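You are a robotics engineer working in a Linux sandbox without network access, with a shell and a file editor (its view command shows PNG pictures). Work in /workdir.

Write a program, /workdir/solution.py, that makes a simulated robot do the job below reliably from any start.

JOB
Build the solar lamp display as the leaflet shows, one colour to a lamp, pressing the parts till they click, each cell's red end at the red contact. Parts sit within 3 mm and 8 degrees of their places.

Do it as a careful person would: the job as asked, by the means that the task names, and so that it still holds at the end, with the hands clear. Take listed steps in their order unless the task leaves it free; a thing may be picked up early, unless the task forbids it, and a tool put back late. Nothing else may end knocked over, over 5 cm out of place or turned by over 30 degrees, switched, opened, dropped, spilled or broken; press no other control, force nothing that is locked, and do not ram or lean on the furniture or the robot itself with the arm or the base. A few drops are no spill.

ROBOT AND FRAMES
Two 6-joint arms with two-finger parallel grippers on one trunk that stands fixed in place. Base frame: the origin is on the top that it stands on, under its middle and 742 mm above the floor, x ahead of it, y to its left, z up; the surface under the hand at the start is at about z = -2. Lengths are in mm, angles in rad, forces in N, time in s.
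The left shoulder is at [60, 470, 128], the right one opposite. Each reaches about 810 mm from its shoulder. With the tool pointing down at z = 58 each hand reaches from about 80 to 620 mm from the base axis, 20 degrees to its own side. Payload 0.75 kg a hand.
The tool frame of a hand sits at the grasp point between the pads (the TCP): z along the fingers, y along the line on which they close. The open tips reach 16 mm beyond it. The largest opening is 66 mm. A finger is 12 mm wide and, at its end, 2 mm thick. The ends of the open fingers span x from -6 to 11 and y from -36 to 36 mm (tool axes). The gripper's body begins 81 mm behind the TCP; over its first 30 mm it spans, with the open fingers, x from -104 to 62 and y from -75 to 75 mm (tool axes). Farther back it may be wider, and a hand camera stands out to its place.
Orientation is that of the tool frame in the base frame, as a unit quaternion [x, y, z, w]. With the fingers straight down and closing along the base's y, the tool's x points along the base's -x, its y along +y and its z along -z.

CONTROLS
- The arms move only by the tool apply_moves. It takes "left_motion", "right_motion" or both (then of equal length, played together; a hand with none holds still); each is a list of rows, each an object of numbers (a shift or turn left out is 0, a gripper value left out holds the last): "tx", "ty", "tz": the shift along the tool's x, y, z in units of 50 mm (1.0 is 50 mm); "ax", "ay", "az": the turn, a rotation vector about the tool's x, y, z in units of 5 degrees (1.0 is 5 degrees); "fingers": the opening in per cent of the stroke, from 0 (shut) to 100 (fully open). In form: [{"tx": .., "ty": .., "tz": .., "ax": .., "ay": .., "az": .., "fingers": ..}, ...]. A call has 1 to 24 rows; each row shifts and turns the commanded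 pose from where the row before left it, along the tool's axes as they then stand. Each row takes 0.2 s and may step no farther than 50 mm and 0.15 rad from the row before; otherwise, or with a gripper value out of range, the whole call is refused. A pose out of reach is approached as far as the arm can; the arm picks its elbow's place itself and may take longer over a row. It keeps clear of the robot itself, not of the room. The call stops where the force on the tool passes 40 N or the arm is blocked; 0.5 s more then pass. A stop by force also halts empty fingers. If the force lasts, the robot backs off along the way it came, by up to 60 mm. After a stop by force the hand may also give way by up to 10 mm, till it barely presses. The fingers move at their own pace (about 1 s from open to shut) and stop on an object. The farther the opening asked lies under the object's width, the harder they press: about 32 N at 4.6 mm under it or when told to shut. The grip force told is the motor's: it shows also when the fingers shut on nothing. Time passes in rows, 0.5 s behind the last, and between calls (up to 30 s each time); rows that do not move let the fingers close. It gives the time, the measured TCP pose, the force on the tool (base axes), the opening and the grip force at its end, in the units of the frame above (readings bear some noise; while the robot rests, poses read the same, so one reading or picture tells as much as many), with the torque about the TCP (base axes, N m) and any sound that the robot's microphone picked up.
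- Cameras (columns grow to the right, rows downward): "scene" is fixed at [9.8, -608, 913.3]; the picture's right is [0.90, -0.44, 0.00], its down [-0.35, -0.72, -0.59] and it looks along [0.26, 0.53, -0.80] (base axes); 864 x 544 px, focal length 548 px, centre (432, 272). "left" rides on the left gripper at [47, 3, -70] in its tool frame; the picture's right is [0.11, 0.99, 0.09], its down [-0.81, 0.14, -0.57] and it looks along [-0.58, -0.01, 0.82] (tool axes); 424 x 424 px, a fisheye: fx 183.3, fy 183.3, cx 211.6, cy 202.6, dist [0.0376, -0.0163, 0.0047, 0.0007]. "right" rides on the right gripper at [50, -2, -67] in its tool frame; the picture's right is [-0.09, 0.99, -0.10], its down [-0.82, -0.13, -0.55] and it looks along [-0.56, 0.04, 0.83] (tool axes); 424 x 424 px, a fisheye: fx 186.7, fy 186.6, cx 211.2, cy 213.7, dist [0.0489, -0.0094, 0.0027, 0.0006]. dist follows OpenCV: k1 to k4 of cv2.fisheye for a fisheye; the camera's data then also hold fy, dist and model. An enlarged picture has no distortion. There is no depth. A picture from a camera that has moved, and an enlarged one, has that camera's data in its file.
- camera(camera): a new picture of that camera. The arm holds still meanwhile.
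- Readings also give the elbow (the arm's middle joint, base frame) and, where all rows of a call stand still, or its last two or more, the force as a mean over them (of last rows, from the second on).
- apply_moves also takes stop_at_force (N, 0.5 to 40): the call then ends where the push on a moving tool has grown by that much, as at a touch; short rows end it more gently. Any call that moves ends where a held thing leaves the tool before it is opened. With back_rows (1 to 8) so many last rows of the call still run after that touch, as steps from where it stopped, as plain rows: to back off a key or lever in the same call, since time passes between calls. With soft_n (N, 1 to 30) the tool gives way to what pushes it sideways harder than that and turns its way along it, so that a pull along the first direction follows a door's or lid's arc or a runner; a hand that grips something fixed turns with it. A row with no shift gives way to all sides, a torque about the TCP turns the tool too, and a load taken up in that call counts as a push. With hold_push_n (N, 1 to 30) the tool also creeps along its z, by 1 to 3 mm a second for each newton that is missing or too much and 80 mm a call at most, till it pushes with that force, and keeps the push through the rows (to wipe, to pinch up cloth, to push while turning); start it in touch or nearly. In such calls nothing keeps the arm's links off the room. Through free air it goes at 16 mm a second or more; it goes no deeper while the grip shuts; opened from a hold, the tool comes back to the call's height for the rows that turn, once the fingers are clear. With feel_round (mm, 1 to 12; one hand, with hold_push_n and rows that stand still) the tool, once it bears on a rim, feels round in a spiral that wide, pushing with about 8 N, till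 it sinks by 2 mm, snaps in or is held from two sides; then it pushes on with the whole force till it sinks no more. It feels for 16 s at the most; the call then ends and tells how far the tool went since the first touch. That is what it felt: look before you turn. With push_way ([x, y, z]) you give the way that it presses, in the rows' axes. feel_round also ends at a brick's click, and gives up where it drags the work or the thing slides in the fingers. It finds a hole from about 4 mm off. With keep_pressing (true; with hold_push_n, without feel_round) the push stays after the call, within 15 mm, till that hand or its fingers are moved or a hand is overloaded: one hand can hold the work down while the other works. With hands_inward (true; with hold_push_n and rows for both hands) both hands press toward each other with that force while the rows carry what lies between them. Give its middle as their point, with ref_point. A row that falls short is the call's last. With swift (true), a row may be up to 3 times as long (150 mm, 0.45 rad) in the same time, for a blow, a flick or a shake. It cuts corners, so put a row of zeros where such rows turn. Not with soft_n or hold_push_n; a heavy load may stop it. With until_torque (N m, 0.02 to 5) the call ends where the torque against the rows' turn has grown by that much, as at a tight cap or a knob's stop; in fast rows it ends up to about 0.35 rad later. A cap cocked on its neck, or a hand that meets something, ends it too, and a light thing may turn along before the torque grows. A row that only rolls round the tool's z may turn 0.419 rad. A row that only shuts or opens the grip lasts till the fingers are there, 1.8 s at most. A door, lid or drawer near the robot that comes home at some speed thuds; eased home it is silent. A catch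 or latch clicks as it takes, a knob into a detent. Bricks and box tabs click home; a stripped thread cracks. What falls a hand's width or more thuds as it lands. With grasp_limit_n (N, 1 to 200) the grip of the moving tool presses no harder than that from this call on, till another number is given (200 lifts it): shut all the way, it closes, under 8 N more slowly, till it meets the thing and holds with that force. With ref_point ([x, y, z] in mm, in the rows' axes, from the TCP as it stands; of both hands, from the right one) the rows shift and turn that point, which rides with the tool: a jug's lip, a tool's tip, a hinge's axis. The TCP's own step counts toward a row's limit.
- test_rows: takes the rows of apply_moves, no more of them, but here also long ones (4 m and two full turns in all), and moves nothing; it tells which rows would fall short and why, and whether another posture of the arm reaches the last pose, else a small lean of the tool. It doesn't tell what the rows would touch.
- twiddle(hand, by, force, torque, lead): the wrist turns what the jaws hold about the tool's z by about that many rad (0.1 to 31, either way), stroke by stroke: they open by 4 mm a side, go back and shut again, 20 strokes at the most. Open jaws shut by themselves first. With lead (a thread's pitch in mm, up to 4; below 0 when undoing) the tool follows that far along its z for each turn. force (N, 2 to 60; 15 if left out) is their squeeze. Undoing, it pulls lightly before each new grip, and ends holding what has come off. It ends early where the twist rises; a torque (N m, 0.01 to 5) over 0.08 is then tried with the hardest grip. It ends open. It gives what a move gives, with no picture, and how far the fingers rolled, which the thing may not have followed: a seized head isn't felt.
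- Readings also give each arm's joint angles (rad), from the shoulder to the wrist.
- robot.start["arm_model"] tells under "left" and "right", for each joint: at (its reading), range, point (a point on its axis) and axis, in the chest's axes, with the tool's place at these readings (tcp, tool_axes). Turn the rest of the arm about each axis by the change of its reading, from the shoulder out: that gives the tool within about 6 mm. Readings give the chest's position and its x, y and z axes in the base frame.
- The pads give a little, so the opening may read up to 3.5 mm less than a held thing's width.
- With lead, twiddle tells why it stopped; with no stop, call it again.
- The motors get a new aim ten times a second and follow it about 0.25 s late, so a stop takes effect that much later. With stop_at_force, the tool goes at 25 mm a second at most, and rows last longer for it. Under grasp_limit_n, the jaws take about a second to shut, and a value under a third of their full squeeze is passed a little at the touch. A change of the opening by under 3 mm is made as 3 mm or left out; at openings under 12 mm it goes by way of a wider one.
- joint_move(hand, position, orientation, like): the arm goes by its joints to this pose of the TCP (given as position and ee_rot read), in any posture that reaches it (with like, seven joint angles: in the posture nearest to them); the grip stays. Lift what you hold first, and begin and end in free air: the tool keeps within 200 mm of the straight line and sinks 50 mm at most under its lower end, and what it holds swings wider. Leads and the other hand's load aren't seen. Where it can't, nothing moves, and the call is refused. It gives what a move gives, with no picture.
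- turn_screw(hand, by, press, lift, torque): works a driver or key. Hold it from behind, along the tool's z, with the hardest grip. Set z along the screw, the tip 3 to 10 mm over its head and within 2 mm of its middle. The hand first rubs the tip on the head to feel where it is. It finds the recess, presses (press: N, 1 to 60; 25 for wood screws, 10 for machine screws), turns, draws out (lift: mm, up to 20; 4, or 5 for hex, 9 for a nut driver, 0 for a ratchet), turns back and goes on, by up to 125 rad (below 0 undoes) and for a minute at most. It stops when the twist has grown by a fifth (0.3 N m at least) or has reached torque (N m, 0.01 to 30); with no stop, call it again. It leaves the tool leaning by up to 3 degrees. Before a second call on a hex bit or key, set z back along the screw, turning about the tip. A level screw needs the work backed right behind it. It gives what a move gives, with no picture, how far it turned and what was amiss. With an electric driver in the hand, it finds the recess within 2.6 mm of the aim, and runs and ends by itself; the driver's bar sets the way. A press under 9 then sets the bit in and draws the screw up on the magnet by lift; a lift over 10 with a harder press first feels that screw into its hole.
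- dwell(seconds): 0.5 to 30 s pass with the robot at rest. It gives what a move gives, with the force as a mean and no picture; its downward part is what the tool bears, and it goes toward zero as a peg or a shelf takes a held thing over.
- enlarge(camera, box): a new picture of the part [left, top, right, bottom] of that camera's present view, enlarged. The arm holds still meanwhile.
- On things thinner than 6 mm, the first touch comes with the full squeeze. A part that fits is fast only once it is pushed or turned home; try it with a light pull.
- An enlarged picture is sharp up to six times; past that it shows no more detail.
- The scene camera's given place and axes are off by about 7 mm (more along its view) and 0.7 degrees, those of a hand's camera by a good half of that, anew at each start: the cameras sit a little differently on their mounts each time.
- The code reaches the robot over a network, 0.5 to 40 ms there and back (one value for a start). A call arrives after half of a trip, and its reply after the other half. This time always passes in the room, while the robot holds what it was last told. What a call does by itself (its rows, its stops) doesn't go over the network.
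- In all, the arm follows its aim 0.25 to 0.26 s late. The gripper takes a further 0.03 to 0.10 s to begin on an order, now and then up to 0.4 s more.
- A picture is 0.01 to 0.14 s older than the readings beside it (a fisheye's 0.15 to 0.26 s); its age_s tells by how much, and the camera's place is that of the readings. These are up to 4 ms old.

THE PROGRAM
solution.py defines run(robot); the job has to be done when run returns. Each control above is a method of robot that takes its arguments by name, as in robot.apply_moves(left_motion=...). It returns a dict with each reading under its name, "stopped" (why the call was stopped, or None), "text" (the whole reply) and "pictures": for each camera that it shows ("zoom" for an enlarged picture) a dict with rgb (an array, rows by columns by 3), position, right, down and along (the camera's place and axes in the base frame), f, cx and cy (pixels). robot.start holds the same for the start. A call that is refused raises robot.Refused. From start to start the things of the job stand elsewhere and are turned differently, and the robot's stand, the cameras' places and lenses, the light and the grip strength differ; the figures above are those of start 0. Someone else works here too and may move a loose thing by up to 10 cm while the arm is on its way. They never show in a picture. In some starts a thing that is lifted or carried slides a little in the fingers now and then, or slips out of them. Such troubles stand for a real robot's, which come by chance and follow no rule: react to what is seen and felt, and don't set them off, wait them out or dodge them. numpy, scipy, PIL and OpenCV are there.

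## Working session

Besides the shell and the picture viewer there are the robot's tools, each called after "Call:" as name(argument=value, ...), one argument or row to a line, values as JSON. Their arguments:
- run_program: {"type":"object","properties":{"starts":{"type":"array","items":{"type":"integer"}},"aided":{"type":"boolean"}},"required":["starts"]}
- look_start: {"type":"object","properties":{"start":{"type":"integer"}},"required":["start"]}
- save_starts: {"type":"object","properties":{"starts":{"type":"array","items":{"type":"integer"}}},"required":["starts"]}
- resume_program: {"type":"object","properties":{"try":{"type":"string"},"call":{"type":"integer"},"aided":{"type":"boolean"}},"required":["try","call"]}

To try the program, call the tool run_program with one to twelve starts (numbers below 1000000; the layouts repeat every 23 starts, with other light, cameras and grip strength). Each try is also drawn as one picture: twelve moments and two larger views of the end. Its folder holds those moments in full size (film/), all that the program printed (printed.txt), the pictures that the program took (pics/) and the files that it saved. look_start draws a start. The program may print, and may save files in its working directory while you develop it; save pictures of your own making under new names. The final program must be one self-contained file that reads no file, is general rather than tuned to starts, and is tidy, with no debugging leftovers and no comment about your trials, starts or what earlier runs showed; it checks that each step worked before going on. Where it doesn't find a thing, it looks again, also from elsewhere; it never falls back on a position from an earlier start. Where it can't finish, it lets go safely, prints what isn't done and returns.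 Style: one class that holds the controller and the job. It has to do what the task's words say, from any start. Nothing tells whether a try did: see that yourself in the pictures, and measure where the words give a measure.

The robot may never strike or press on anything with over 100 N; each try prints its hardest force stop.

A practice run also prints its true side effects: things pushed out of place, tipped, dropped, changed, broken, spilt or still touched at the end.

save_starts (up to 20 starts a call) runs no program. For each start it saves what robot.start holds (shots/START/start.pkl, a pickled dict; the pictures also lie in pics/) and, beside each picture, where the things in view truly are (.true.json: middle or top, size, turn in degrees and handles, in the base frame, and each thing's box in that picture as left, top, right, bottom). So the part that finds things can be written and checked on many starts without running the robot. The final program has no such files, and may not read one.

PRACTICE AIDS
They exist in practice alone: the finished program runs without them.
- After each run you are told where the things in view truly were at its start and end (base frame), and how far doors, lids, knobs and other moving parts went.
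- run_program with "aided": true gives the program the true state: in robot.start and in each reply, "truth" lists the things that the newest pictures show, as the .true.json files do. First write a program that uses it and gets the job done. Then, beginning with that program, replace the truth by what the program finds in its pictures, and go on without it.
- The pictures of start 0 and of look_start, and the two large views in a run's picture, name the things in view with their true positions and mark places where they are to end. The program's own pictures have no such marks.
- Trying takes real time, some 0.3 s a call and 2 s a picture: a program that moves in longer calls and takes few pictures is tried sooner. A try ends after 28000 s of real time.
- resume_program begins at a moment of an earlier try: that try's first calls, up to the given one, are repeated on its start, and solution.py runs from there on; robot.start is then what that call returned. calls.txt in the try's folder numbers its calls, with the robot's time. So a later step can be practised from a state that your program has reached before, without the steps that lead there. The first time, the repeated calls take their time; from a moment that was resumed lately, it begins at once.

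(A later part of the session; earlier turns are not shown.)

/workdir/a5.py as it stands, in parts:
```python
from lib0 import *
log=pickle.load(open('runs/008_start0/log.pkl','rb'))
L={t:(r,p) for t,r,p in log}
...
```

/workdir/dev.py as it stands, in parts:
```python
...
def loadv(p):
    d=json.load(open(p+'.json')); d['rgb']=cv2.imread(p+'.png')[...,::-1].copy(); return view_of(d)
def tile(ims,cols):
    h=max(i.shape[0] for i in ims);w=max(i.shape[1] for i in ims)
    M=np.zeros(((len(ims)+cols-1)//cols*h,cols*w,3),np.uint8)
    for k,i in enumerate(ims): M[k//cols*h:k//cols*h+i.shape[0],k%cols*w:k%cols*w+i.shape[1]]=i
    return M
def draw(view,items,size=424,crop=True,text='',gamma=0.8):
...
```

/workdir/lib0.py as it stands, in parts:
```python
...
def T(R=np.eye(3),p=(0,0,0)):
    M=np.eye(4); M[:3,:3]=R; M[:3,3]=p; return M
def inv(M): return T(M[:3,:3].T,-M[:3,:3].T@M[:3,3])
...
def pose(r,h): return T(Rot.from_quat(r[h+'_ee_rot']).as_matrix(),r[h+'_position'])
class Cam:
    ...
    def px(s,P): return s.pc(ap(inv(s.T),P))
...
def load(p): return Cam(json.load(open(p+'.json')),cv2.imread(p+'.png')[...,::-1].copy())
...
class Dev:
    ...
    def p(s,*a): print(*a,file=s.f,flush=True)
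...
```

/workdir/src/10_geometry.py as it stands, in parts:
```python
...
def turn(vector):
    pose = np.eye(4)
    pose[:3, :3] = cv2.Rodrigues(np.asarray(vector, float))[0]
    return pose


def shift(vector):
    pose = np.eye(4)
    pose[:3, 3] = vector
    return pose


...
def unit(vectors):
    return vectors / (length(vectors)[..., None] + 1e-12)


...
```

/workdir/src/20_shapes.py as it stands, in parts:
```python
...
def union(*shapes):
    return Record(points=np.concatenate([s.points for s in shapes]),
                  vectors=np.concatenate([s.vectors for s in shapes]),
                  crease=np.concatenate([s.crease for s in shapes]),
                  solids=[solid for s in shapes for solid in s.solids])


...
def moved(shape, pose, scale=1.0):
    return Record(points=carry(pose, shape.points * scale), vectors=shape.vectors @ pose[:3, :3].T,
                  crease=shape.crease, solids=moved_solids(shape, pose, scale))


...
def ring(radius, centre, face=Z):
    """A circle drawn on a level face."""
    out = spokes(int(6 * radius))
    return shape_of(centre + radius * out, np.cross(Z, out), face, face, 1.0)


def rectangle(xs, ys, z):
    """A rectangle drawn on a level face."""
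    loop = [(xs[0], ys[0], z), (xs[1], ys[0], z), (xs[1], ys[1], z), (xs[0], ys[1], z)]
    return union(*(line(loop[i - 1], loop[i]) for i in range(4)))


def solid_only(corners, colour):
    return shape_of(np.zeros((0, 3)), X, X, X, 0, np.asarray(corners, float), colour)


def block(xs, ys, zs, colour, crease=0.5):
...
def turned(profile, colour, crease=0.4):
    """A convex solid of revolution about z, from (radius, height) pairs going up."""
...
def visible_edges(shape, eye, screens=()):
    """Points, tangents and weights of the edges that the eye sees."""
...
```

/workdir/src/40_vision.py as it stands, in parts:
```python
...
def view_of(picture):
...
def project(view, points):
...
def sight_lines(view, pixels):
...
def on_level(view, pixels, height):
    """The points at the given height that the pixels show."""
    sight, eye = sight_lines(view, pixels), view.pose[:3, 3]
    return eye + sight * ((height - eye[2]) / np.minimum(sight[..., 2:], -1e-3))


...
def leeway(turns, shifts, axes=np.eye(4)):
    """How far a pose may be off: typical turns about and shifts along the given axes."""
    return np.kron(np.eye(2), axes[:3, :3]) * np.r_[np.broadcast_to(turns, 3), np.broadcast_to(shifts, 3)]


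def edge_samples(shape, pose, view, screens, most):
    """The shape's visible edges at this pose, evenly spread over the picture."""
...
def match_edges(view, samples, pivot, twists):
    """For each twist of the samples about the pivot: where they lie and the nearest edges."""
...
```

View /workdir/v/a.png

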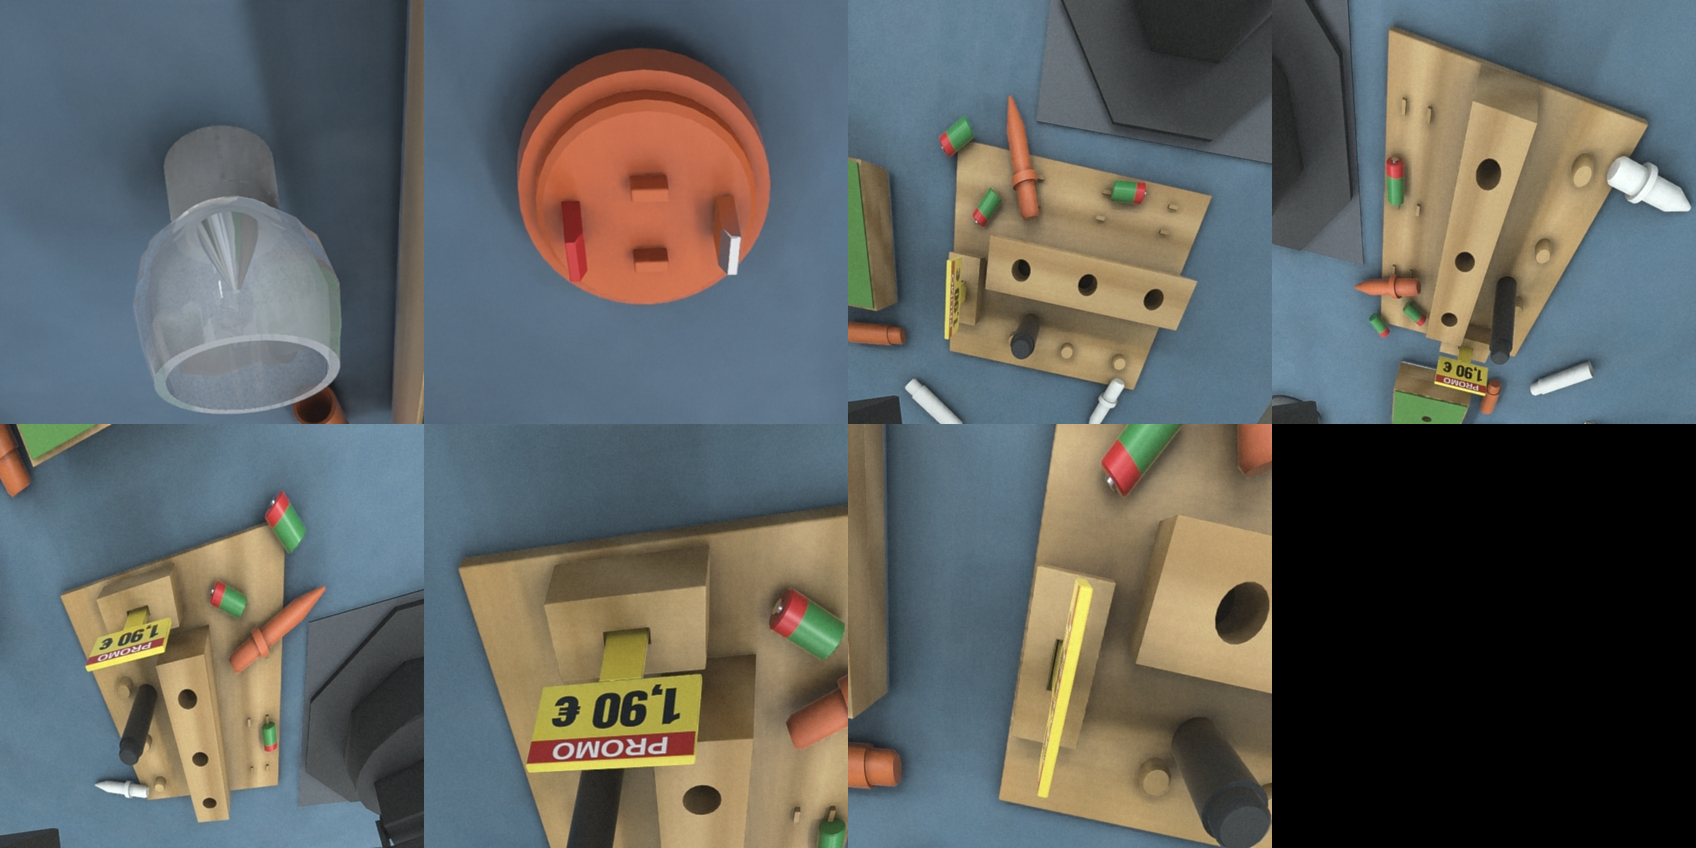

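```bash
cd /workdir; python3 - <<'E'
from dev import *
log=pickle.load(open('runs/010_start0/log.pkl','rb'))
V={i:view_of(log[i][2]['pictures']['zoom']) for i in (13,14,15,16,17)}
off={13:(848,0),14:(1272,0),15:(0,424),16:(424,424),17:(848,424)}
pts={'p00':{13:(958,143)},'p01':{13:(1211,196),14:(1389,29),15:(279,785)},'p11':{13:(1132,390),14:(1648,123)},'p10':{13:(950,350),15:(61,595),16:(459,568),17:(999,798)},
'b00':{13:(990,236),15:(205,651),17:(1179,516)},'b01':{13:(1197,282),14:(1473,102),15:(229,820)},'b11':{13:(1178,330),14:(1536,122),15:(198,822)},'b10':{13:(986,282),15:(157,661),17:(1151,666)},
'h0':{13:(1021,269),14:(1449,320),15:(188,698)},'h1':{13:(1088,285),14:(1465,262),15:(200,759)},'h2':{13:(1153,299),14:(1488,174),15:(210,803)},
'g1':{13:(1067,351),14:(1543,252)},'g2':{13:(1118,363),14:(1585,176)},'s10':{15:(98,600),16:(544,606),17:(1012,737)},'s00':{15:(172,577),16:(707,587),17:(1042,567)},'s01':{16:(705,670),17:(1110,579),13:(979,259)},
'sg0':{15:(165,646),16:(699,764),17:(1084,583)},'sg1':{15:(86,671),16:(527,772),17:(1043,796)},'sgb':{15:(171,617),16:(703,674)}}
for n,o in pts.items():
    A=0;b=0
    for i,u in o.items():
        d=sight_lines(V[i],np.array(u)-off[i]); P=np.eye(3)-np.outer(d,d); A=A+P; b=b+P@V[i].pose[:3,3]
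    print(n,np.linalg.solve(A,b) if len(o)>1 else '', on_level(V[13],np.array(o[13])-off[13],{'p':6.3,'b':58,'h':58,'g':18,'s':37}[n[0]]) if 13 in o else '')
E
```

```text
p00  [182.62 307.32   6.3 ]
p01 [196.75 538.35  13.4 ] [195.16 541.6    6.3 ]
p11 [379.64 525.56  12.06] [383.71 527.51   6.3 ]
p10 [372.92 292.98   1.66] [364.71 296.16   6.3 ]
b00 [250.17 347.53  54.66] [246.12 347.78  58.  ]
b01 [259.45 532.93  68.19] [259.4  537.79  58.  ]
b11 [299.72 530.91  66.61] [300.43 536.74  58.  ]
b10 [289.86 346.07  56.33] [281.64 345.8   58.  ]
h0 [269.23 376.19  61.41] [267.53 377.74  58.  ]
h1 [273.93 439.08  63.45] [273.   441.32  58.  ]
h2 [277.32 500.91  65.36] [277.2  503.85  58.  ]
g1 [342.2  436.48  21.63] [344.4  436.78  18.  ]
g2 [347.93 496.39  25.23] [350.1  498.14  18.  ]
s10 [334.47 298.8   29.07] 
s00 [271.11 304.33  27.31] 
s01 [270.63 332.99  33.18] [265.46 334.67  37.  ]
sg0 [271.94 318.39 103.  ] 
sg1 [335.73 315.78 100.76] 
sgb [273.13 316.81  58.72] 
```

```bash
cd /workdir; cat > geo.py <<'E'
from dev import *
import sys
from scipy.spatial import cKDTree
S=374/360
L10=pickle.load(open('runs/010_start0/log.pkl','rb')); L8=pickle.load(open('runs/008_start0/log.pkl','rb'))
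def vs(tag): return [view_of(l[2]['pictures']['zoom']) for l in L10+L8 if l[0]==tag and 'zoom' in l[2]['pictures']]
def sc(n): return [loadv('runs/004_start0/pics/%03d_zoom'%n)]
def up(x,y,yaw=0,z=-2): return shift([x,y,z])@turn(Z*yaw*DEG)
def lying(c,yaw,L,pitch=0): return shift(c)@turn(Z*yaw*DEG)@turn(Y*(90-pitch)*DEG)@shift([0,0,-L*S/2])
def lens(p,prof): return union(turned([(p.rc,0),(p.rc,p.hc)],'white'),turned(prof,'glass',1),ring(p.ri,Z*58),turned([(p.rk,p.hc+.5),(0.5,p.hk)],'glass',0.3))
M={
'spike':(dict(r0=1.4,z1=18,r1=7.5,z2=50,z3=55,r2=8.4,c=2.5,r3=6),lambda p:union(turned([(p.r0,0),(p.r1,p.z1),(p.r1,p.z2)],'w'),turned([(11,p.z2),(11,p.z3)],'w'),turned([(p.r2,p.z3),(p.r2,80-p.c),(p.r3,80)],'w')),
   [(vs('wspike'),lying([411,493,10],160,80,10)),(vs('ospike'),lying([196,355,16],15,80,10)),(vs('bspike'),lying([391,90,9],-165,80,7))]),
'wtube':(dict(z1=66,r2=8.9,c=2.5,r3=6.5,L=82),lambda p:union(turned([(11,0),(11,p.z1)],'w'),turned([(p.r2,p.z1),(p.r2,p.L-p.c),(p.r3,p.L)],'w')),[(vs('wtube'),lying([452,270,10],-150,82))]),
'otube':(dict(z1=48,r2=8.9,c=2.5,r3=6.5,ri=9,L=64),lambda p:union(turned([(11,0),(11,p.z1)],'w'),ring(p.ri,0*Z,-Z),turned([(p.r2,p.z1),(p.r2,p.L-p.c),(p.r3,p.L)],'w')),[(vs('otube'),lying([369,200,10],95,64))]),
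'cell':(dict(z1=19,z2=27,c=0.8,rn=2.5),lambda p:union(turned([(7-p.c,0),(7,p.c),(7,p.z1)],'w',1),turned([(7,p.z1),(7,p.z2-p.c),(7-p.c,p.z2)],'w'),turned([(p.rn,p.z2),(p.rn,28)],'w')),[(vs('cell')[:1],lying([233,326,14],-36,28)),(vs('cell')[1:],lying([204,454,14],94,28))]),
'wlens':(dict(rc=14,hc=20,ri=22.5,rk=10,hk=38,r1=23,z1=26,z2=40,r3=27,z3=50,rt=25),lambda p:lens(p,[(p.rc,p.hc),(p.r1,p.z1),(28,p.z2),(p.r3,p.z3),(p.rt,58)]),[(vs('wlens')+sc(7),up(381,3))]),
'olens':(dict(rc=14,hc=20,ri=22.5,rk=10,hk=38,z1=52),lambda p:lens(p,[(p.rc,p.hc),(25,p.z1),(25,58)]),[(vs('olens'),up(429,-112))]),
'blens':(dict(rc=14,hc=20,ri=22.5,rk=10,hk=38,r1=22,z1=24),lambda p:lens(p,[(p.r1,p.hc),(25,p.z1),(25,58)]),[(vs('blens')+sc(6),up(530,-300))]),
'head':(dict(rp=22,z1=6,z2=12,rs=25,z3=15.,rt=23.5,z4=16.5,x0=14.5,x1=17.5,w=6,zc=28.5,rx=4,y0=7,y1=9.5,zr=20.5),lambda p:union(turned([(p.rp-2,0),(p.rp,2),(p.rp,p.z1)],'w'),turned([(28,p.z1),(28,p.z2)],'w'),turned([(p.rs,p.z2),(p.rs,p.z3),(p.rt,p.z4)],'w'),
    block((p.x0,p.x1),(-p.w,p.w),(p.z4,p.zc),'r'),block((-p.x1,-p.x0),(-p.w,p.w),(p.z4,p.zc),'r'),block((-p.rx,p.rx),(p.y0,p.y1),(p.z4,p.zr),'r'),block((-p.rx,p.rx),(-p.y1,-p.y0),(p.z4,p.zr),'r')),
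    [(vs('whead')+sc(1),up(28,-330,35)),(vs('ohead')+sc(2),up(121,-231,-11)),(vs('bhead')+sc(5),up(493,-377,-159))]),
'lid':(dict(z1=20.5,rt=26,z2=22.5,w=17.5),lambda p:union(turned([(28.5,0),(28.5,p.z1),(p.rt,p.z2)],'w'),rectangle((-p.w,p.w),(-p.w,p.w),p.z2+.3)),[(vs('wlid')+sc(8),up(380,-222,-132)),(vs('blid'),up(285,-464,173))]),
'sign':(dict(w=7.5,t=1.5,z=52,zr=79),lambda p:union(block((-p.w,p.w),(-2,2),(0,p.z),'y'),block((-30,30),(-2,2),(p.z,90),'y'),solid_only(list(itertools.product((-30,30),(-14,14),(0,26))),'w')),[(vs('sign')+[loadv('runs/003_start0/pics/010_zoom')],up(303,313,-2,6.5))]),
'rack':(dict(a=88,b=111,x0=-28,x1=12,y0=-68,y1=110,h=62,hx=-8,hy=21,d=60,hr=8,sx0=-4,sx1=56,sy0=-110,sy1=-82,sh=34,px=58,ph=22,pr=7),lambda p:union(block((-p.a,p.a),(-p.b,p.b),(0,8),'w'),block((p.x0,p.x1),(p.y0,p.y1),(8,p.h),'w'),block((p.sx0,p.sx1),(p.sy0,p.sy1),(8,p.sh),'w'),
    *[ring(p.hr,np.array([p.hx,p.hy+k*60,p.h])) for k in (-1,0,1)],*[moved(turned([(p.pr,8),(p.pr,p.ph)],'w'),shift([p.px,p.hy+k*60,0])) for k in (-1,0,1)]),[(vs('rack')+vs('sign')+[loadv('runs/003_start0/pics/010_zoom')],up(281,418,-2.7))]),
'stand':(dict(a=178.7,b=53.7,h=56.5,r=7.9,x0=-125,x1=-35,x2=55,xs=135,sl=8.6,sw=2.7),lambda p:union(block((-180,180),(-55,55),(0,p.h),'w'),block((-p.a,p.a),(-p.b,p.b),(p.h,58),'g'),*[ring(p.r,np.array([x,0,58])) for x in (p.x0,p.x1,p.x2)],rectangle((p.xs-p.sl,p.xs+p.sl),(-p.sw,p.sw),58)),
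    [(vs('stand')+[loadv('runs/005_start0/pics/005_zoom'),loadv('runs/005_start23/pics/005_zoom')],up(273,41,-91))]),
}
ims=[]
for name in sys.argv[1:]:
    p0,mk,obs=M[name]; keys=list(p0); x0=np.array([p0[k] for k in keys],float); x=x0.copy()
    cache={}
    def build(x):
        k=tuple(x)
        if k not in cache: cache[k]=moved(mk(Record(**dict(zip(keys,x)))),np.eye(4),S)
        return cache[k]
    O=[]
    for views,P in obs:
        for v in views:
            r=fit(build(x),[v],P,leeway(np.array([3,3,12 if name[1:] in('pike','tube') else 3])*DEG,[8,8,5]),guesses=4000); O.append([v,r.pose,r.score])
    for it in range(3):
        cache.clear(); T=[]
        for o in O:
            r=fit(build(x),[o[0]],o[1],leeway(1*DEG,2),guesses=100); o[1]=r.pose; o[2]=r.score
            sm=edge_samples(build(x),o[1],o[0],(),900); m=match_edges(o[0],sm,np.zeros(3),np.zeros((1,6))); k=m.distance[0]<[5,3,2][it]
            T.append(((m.pixels+m.normals*m.across[...,None])[0][k],m.normals[0][k]))
        def res1(x,o,t,tw):
            pts,tg,w=visible_edges(moved(build(x),o[1]@shift(tw[3:])@turn(tw[:3]/50)),o[0].pose[:3,3]); px=project(o[0],pts); n=unit(project(o[0],pts+.1*tg)-px)[:,::-1]*(1,-1)
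            f=lambda n:6*np.c_[n[:,0]**2-n[:,1]**2,2*n[:,0]*n[:,1]]
            i=cKDTree(np.c_[px,f(n)]).query(np.c_[t[0],f(t[1])])[1]
            return ((t[0]-px[i])*n[i]).sum(1)*np.sign((n[i]*t[1]).sum(1))
        n=len(x); H=np.eye(n)*1.0; g=(x-x0)*1.0
        for o,t in zip(O,T):
            z=np.zeros(6); r=res1(x,o,t,z); e=0.02
            J=np.array([(res1(x+e*d,o,t,z)-r)/e for d in np.eye(n)]+[(res1(x,o,t,e*d)-r)/e for d in np.eye(6)]).T
            w=1/(1+(r/[2,1.2,.8][it])**2)**2*(np.abs(J).max(1)<25); A=(J.T*w)@J; b=(J.T*w)@r
            K=A[:n,n:]@np.linalg.inv(A[n:,n:]+np.eye(6)*.3); H+=A[:n,:n]-K@A[n:,:n]; g+=b[:n]-K@b[n:]
        x=x-np.linalg.solve(H,g)
    print(name,' '.join('%s=%.1f'%kv for kv in zip(keys,x)),np.array([o[2] for o in O]))
    ims+=[draw(o[0],[(build(x),o[1])],300,text='%s %.2f'%(name,o[2])) for o in O]
cv2.imwrite('v/a.png',tile(ims,6))
E
export OPENBLAS_NUM_THREADS=1; time python3 geo.py spike wtube otube cell wlens olens blens head
```

```text
spike r0=1.6 z1=19.3 r1=7.5 z2=49.6 z3=55.5 r2=8.1 c=2.7 r3=5.9 [0.81 0.69 0.6 ]
wtube z1=66.0 r2=9.0 c=2.1 r3=7.2 L=82.0 [0.79]
otube z1=49.6 r2=8.9 c=2.2 r3=7.1 ri=9.3 L=63.9 [0.69 0.72]
cell z1=19.1 z2=27.0 c=0.8 rn=2.9 [0.65 0.64]
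wlens rc=14.3 hc=19.5 ri=22.0 rk=9.9 hk=37.7 r1=22.9 z1=25.6 z2=39.8 r3=26.5 z3=50.1 rt=25.0 [0.66 0.67 0.67]
olens rc=14.1 hc=19.4 ri=21.9 rk=10.3 hk=37.8 z1=51.9 [0.72 0.45]
blens rc=14.2 hc=19.6 ri=22.0 rk=10.0 hk=38.1 r1=21.9 z1=23.7 [0.73 0.61 0.69]
head rp=22.2 z1=5.5 z2=11.7 rs=24.9 z3=14.9 rt=23.5 z4=16.2 x0=14.5 x1=17.5 w=5.9 zc=28.4 rx=4.0 y0=7.1 y1=9.8 zr=20.3 [0.57 0.48 0.56 0.54 0.55 0.51 0.45 0.48 0.38]
real	0m13.189s
user	0m11.990s
sys	0m0.924s
```

View /workdir/v/a.png

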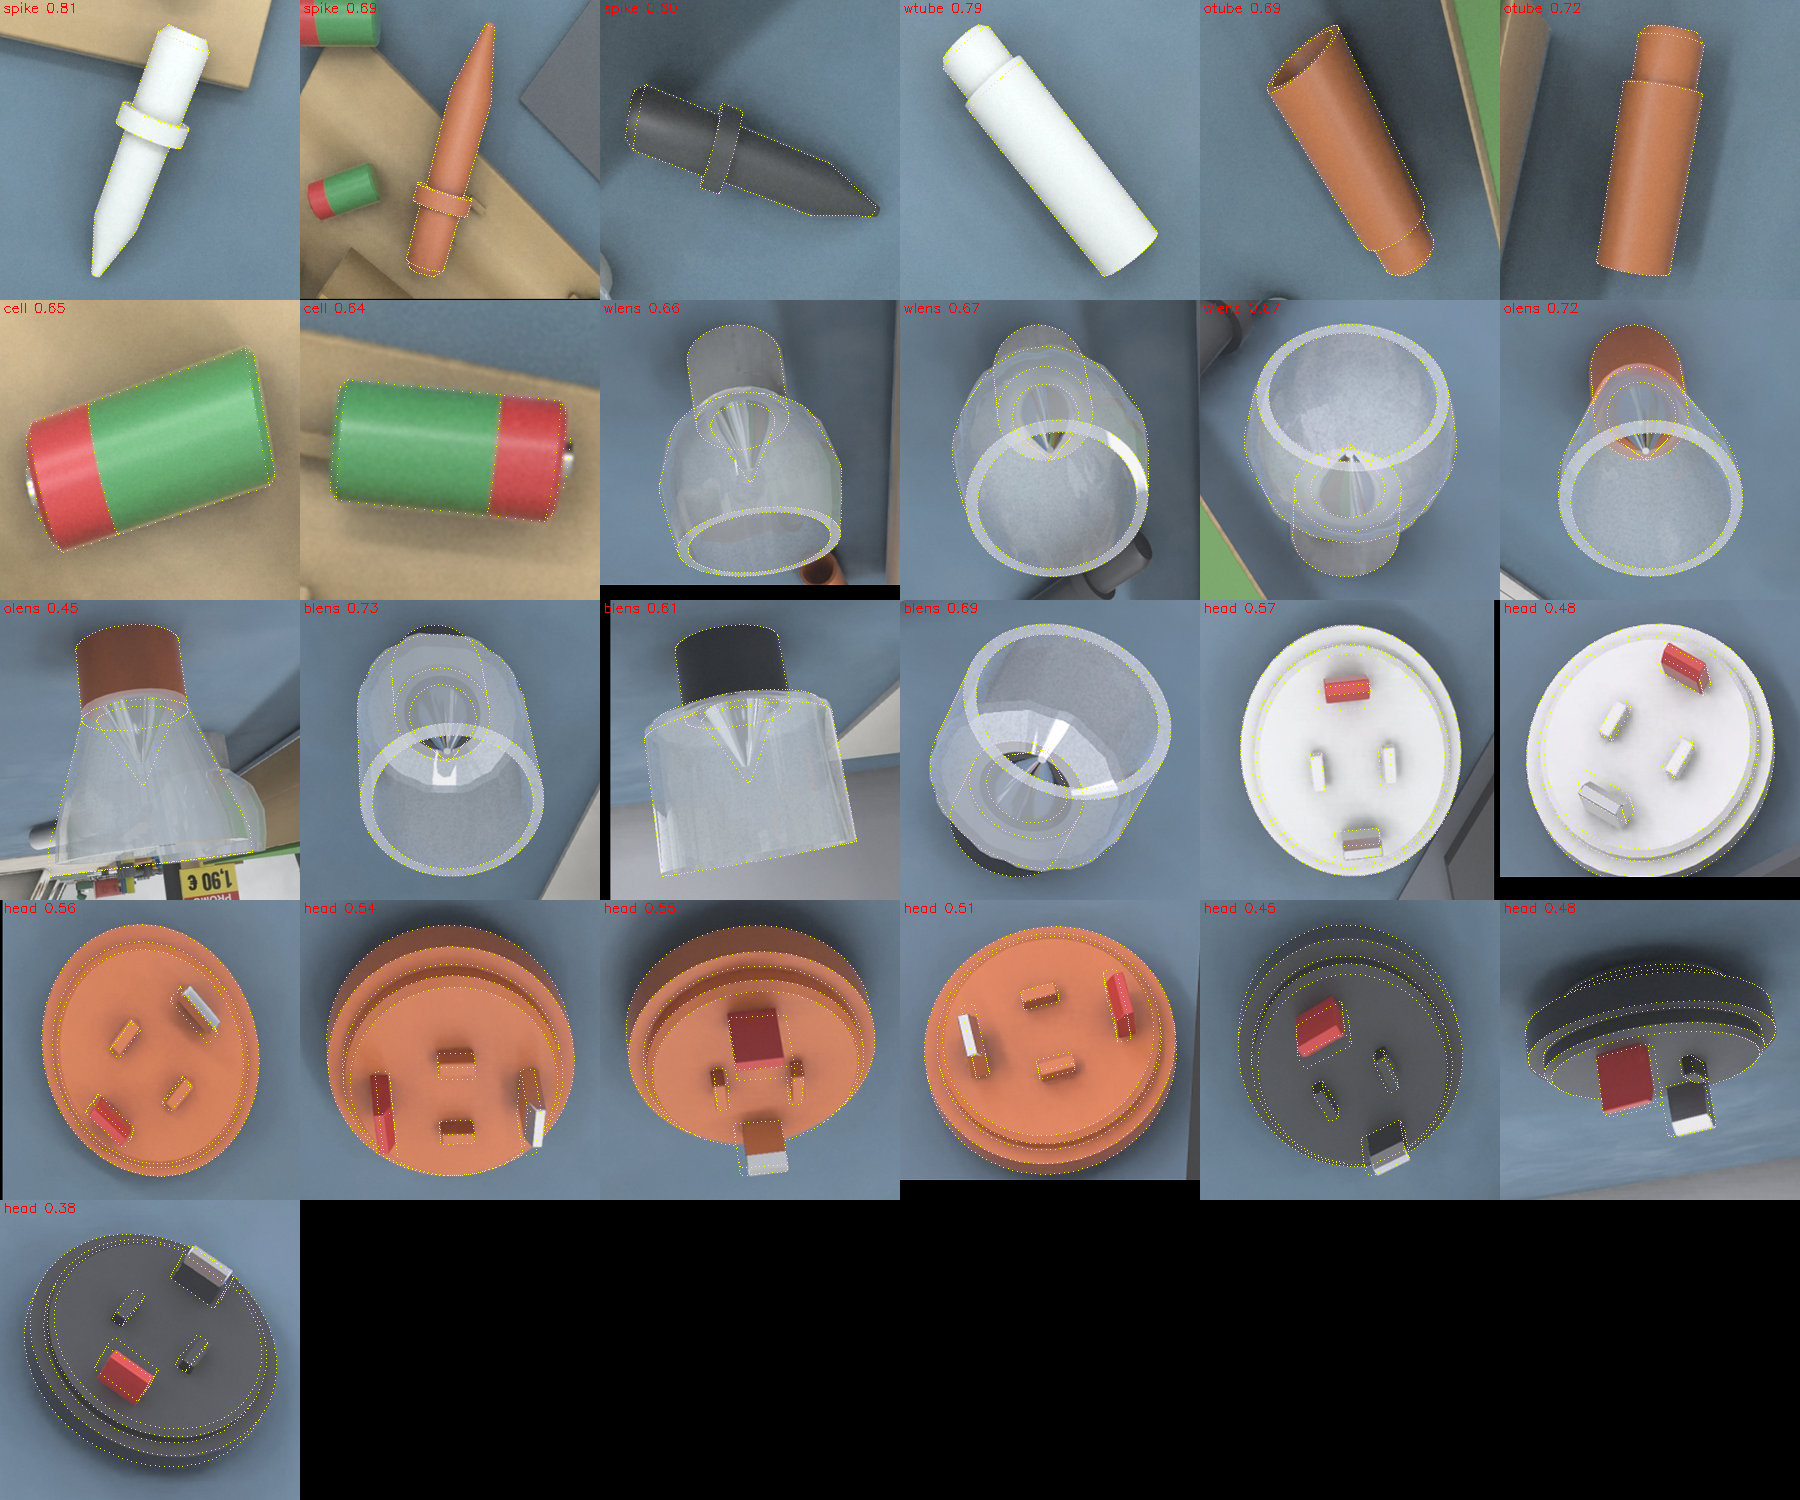

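```bash
cd /workdir; export OPENBLAS_NUM_THREADS=1; sed -i 's/for it in range(3):/for it in [0,0,1,1,2,2]:/; s/H=np.eye(n)\*1.0; g=(x-x0)\*1.0/H=np.eye(n)*1.0; g=(x-x0)*0.2/; s/x0=14.5,x1=17.5,w=6,zc=28.5/x0=14.5,x1=17.5,w=5,zc=27/' geo.py; sed -i "s/    ims+=\[draw(o\[0\],\[(build(x),o\[1\])\],300,text='%s %.2f'%(name,o\[2\])) for o in O\]/    ims+=[draw(o[0],[(build(x),o[1])],400,text='%s %.2f'%(name,o[2]),crop=name not in('rack','stand')) for o in (O[3:8:2] if name=='head' else O[:2] if name in('rack','sign') else O[:1])]/; s/tile(ims,6)/tile(ims,4)/" geo.py; python3 geo.py otube wtube spike cell lid; python3 geo.py head sign rack stand
```

```text
otube z1=49.9 r2=8.9 c=2.2 r3=7.3 ri=9.5 L=63.9 [0.7 0.8]
wtube z1=66.0 r2=9.0 c=2.2 r3=7.3 L=82.0 [0.8]
spike r0=1.5 z1=19.8 r1=7.4 z2=50.0 z3=55.9 r2=8.0 c=3.0 r3=5.9 [0.88 0.74 0.64]
cell z1=19.1 z2=27.0 c=0.8 rn=3.3 [0.65 0.64]
lid z1=21.0 rt=26.5 z2=23.0 w=17.0 [0.94 0.9  0.92 0.8 ]
head rp=22.4 z1=5.5 z2=11.5 rs=24.6 z3=14.7 rt=23.4 z4=16.0 x0=14.7 x1=17.6 w=5.0 zc=26.5 rx=4.0 y0=7.4 y1=10.1 zr=20.0 [0.61 0.55 0.61 0.62 0.7  0.58 0.57 0.56 0.55]
sign w=7.8 t=1.5 z=52.2 zr=79.0 [0.76 0.65 0.8 ]
rack a=89.5 b=112.1 x0=-29.2 x1=10.5 y0=-68.8 y1=110.7 h=61.6 hx=-9.3 hy=21.1 d=60.0 hr=8.4 sx0=-4.4 sx1=55.2 sy0=-110.8 sy1=-84.7 sh=35.4 px=59.3 ph=22.6 pr=6.8 [0.73 0.64 0.58 0.43 0.49 0.53]
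stand a=178.2 b=53.8 h=56.4 r=8.0 x0=-125.3 x1=-34.8 x2=55.6 xs=136.1 sl=8.6 sw=2.7 [0.74 0.7  0.83 0.74]
```

View /workdir/v/a.png

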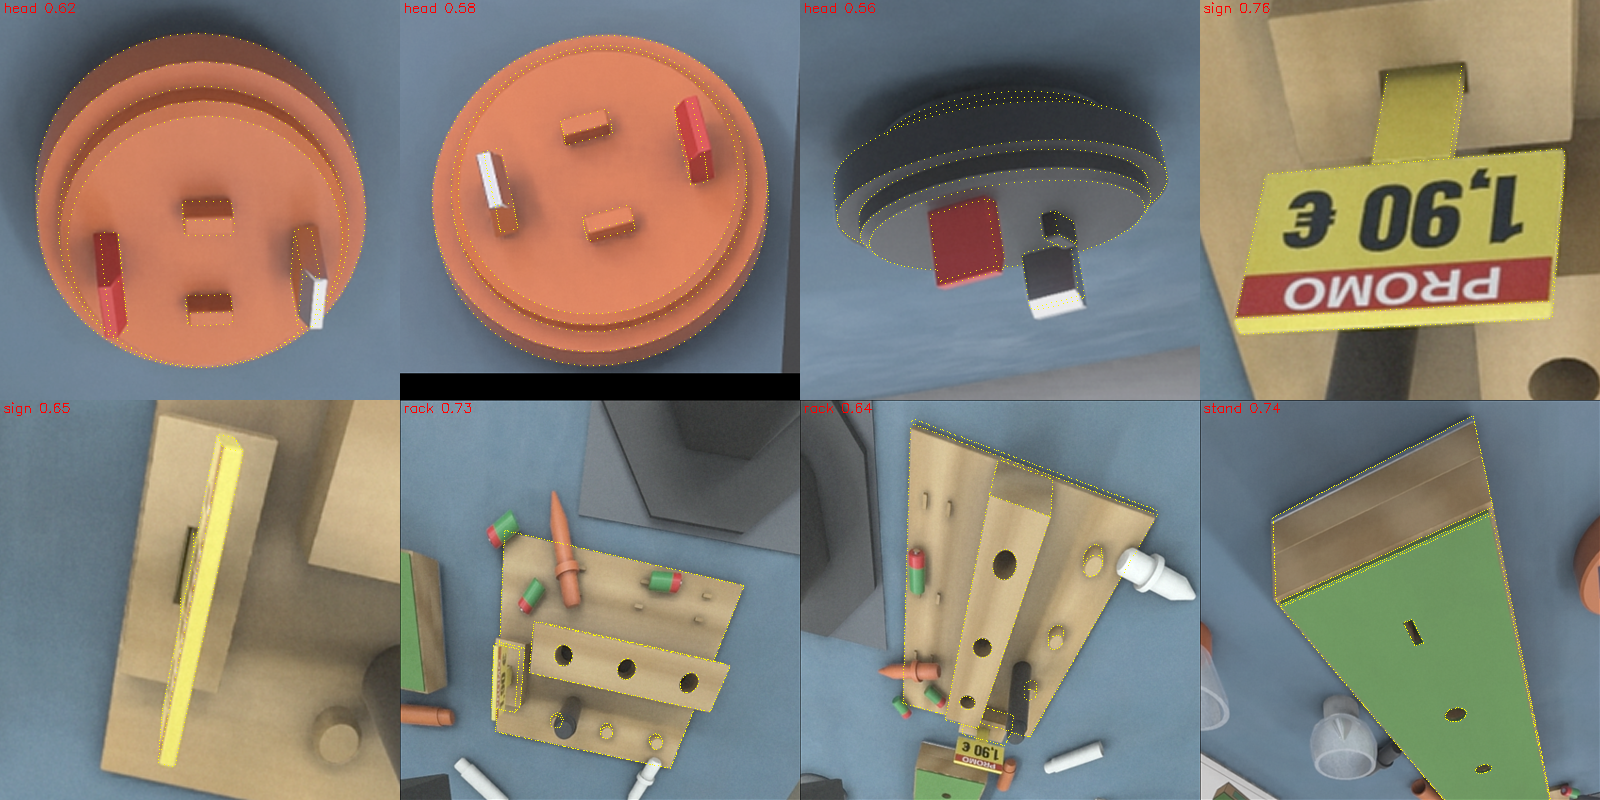

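```bash
cd /workdir; ls; wc -l src/*
```

```text
a1.py
a2.py
a3.py
a4.py
a5.py
a6.py
cal.pkl
dev.py
e1.py
e2.py
e3.py
e4.py
e5.py
geo.py
lib0.py
mont.py
pics
rect.py
runs
shots
show.py
solution.py
src
start0
v
   74 src/10_geometry.py
  135 src/20_shapes.py
  199 src/40_vision.py
  408 total
```

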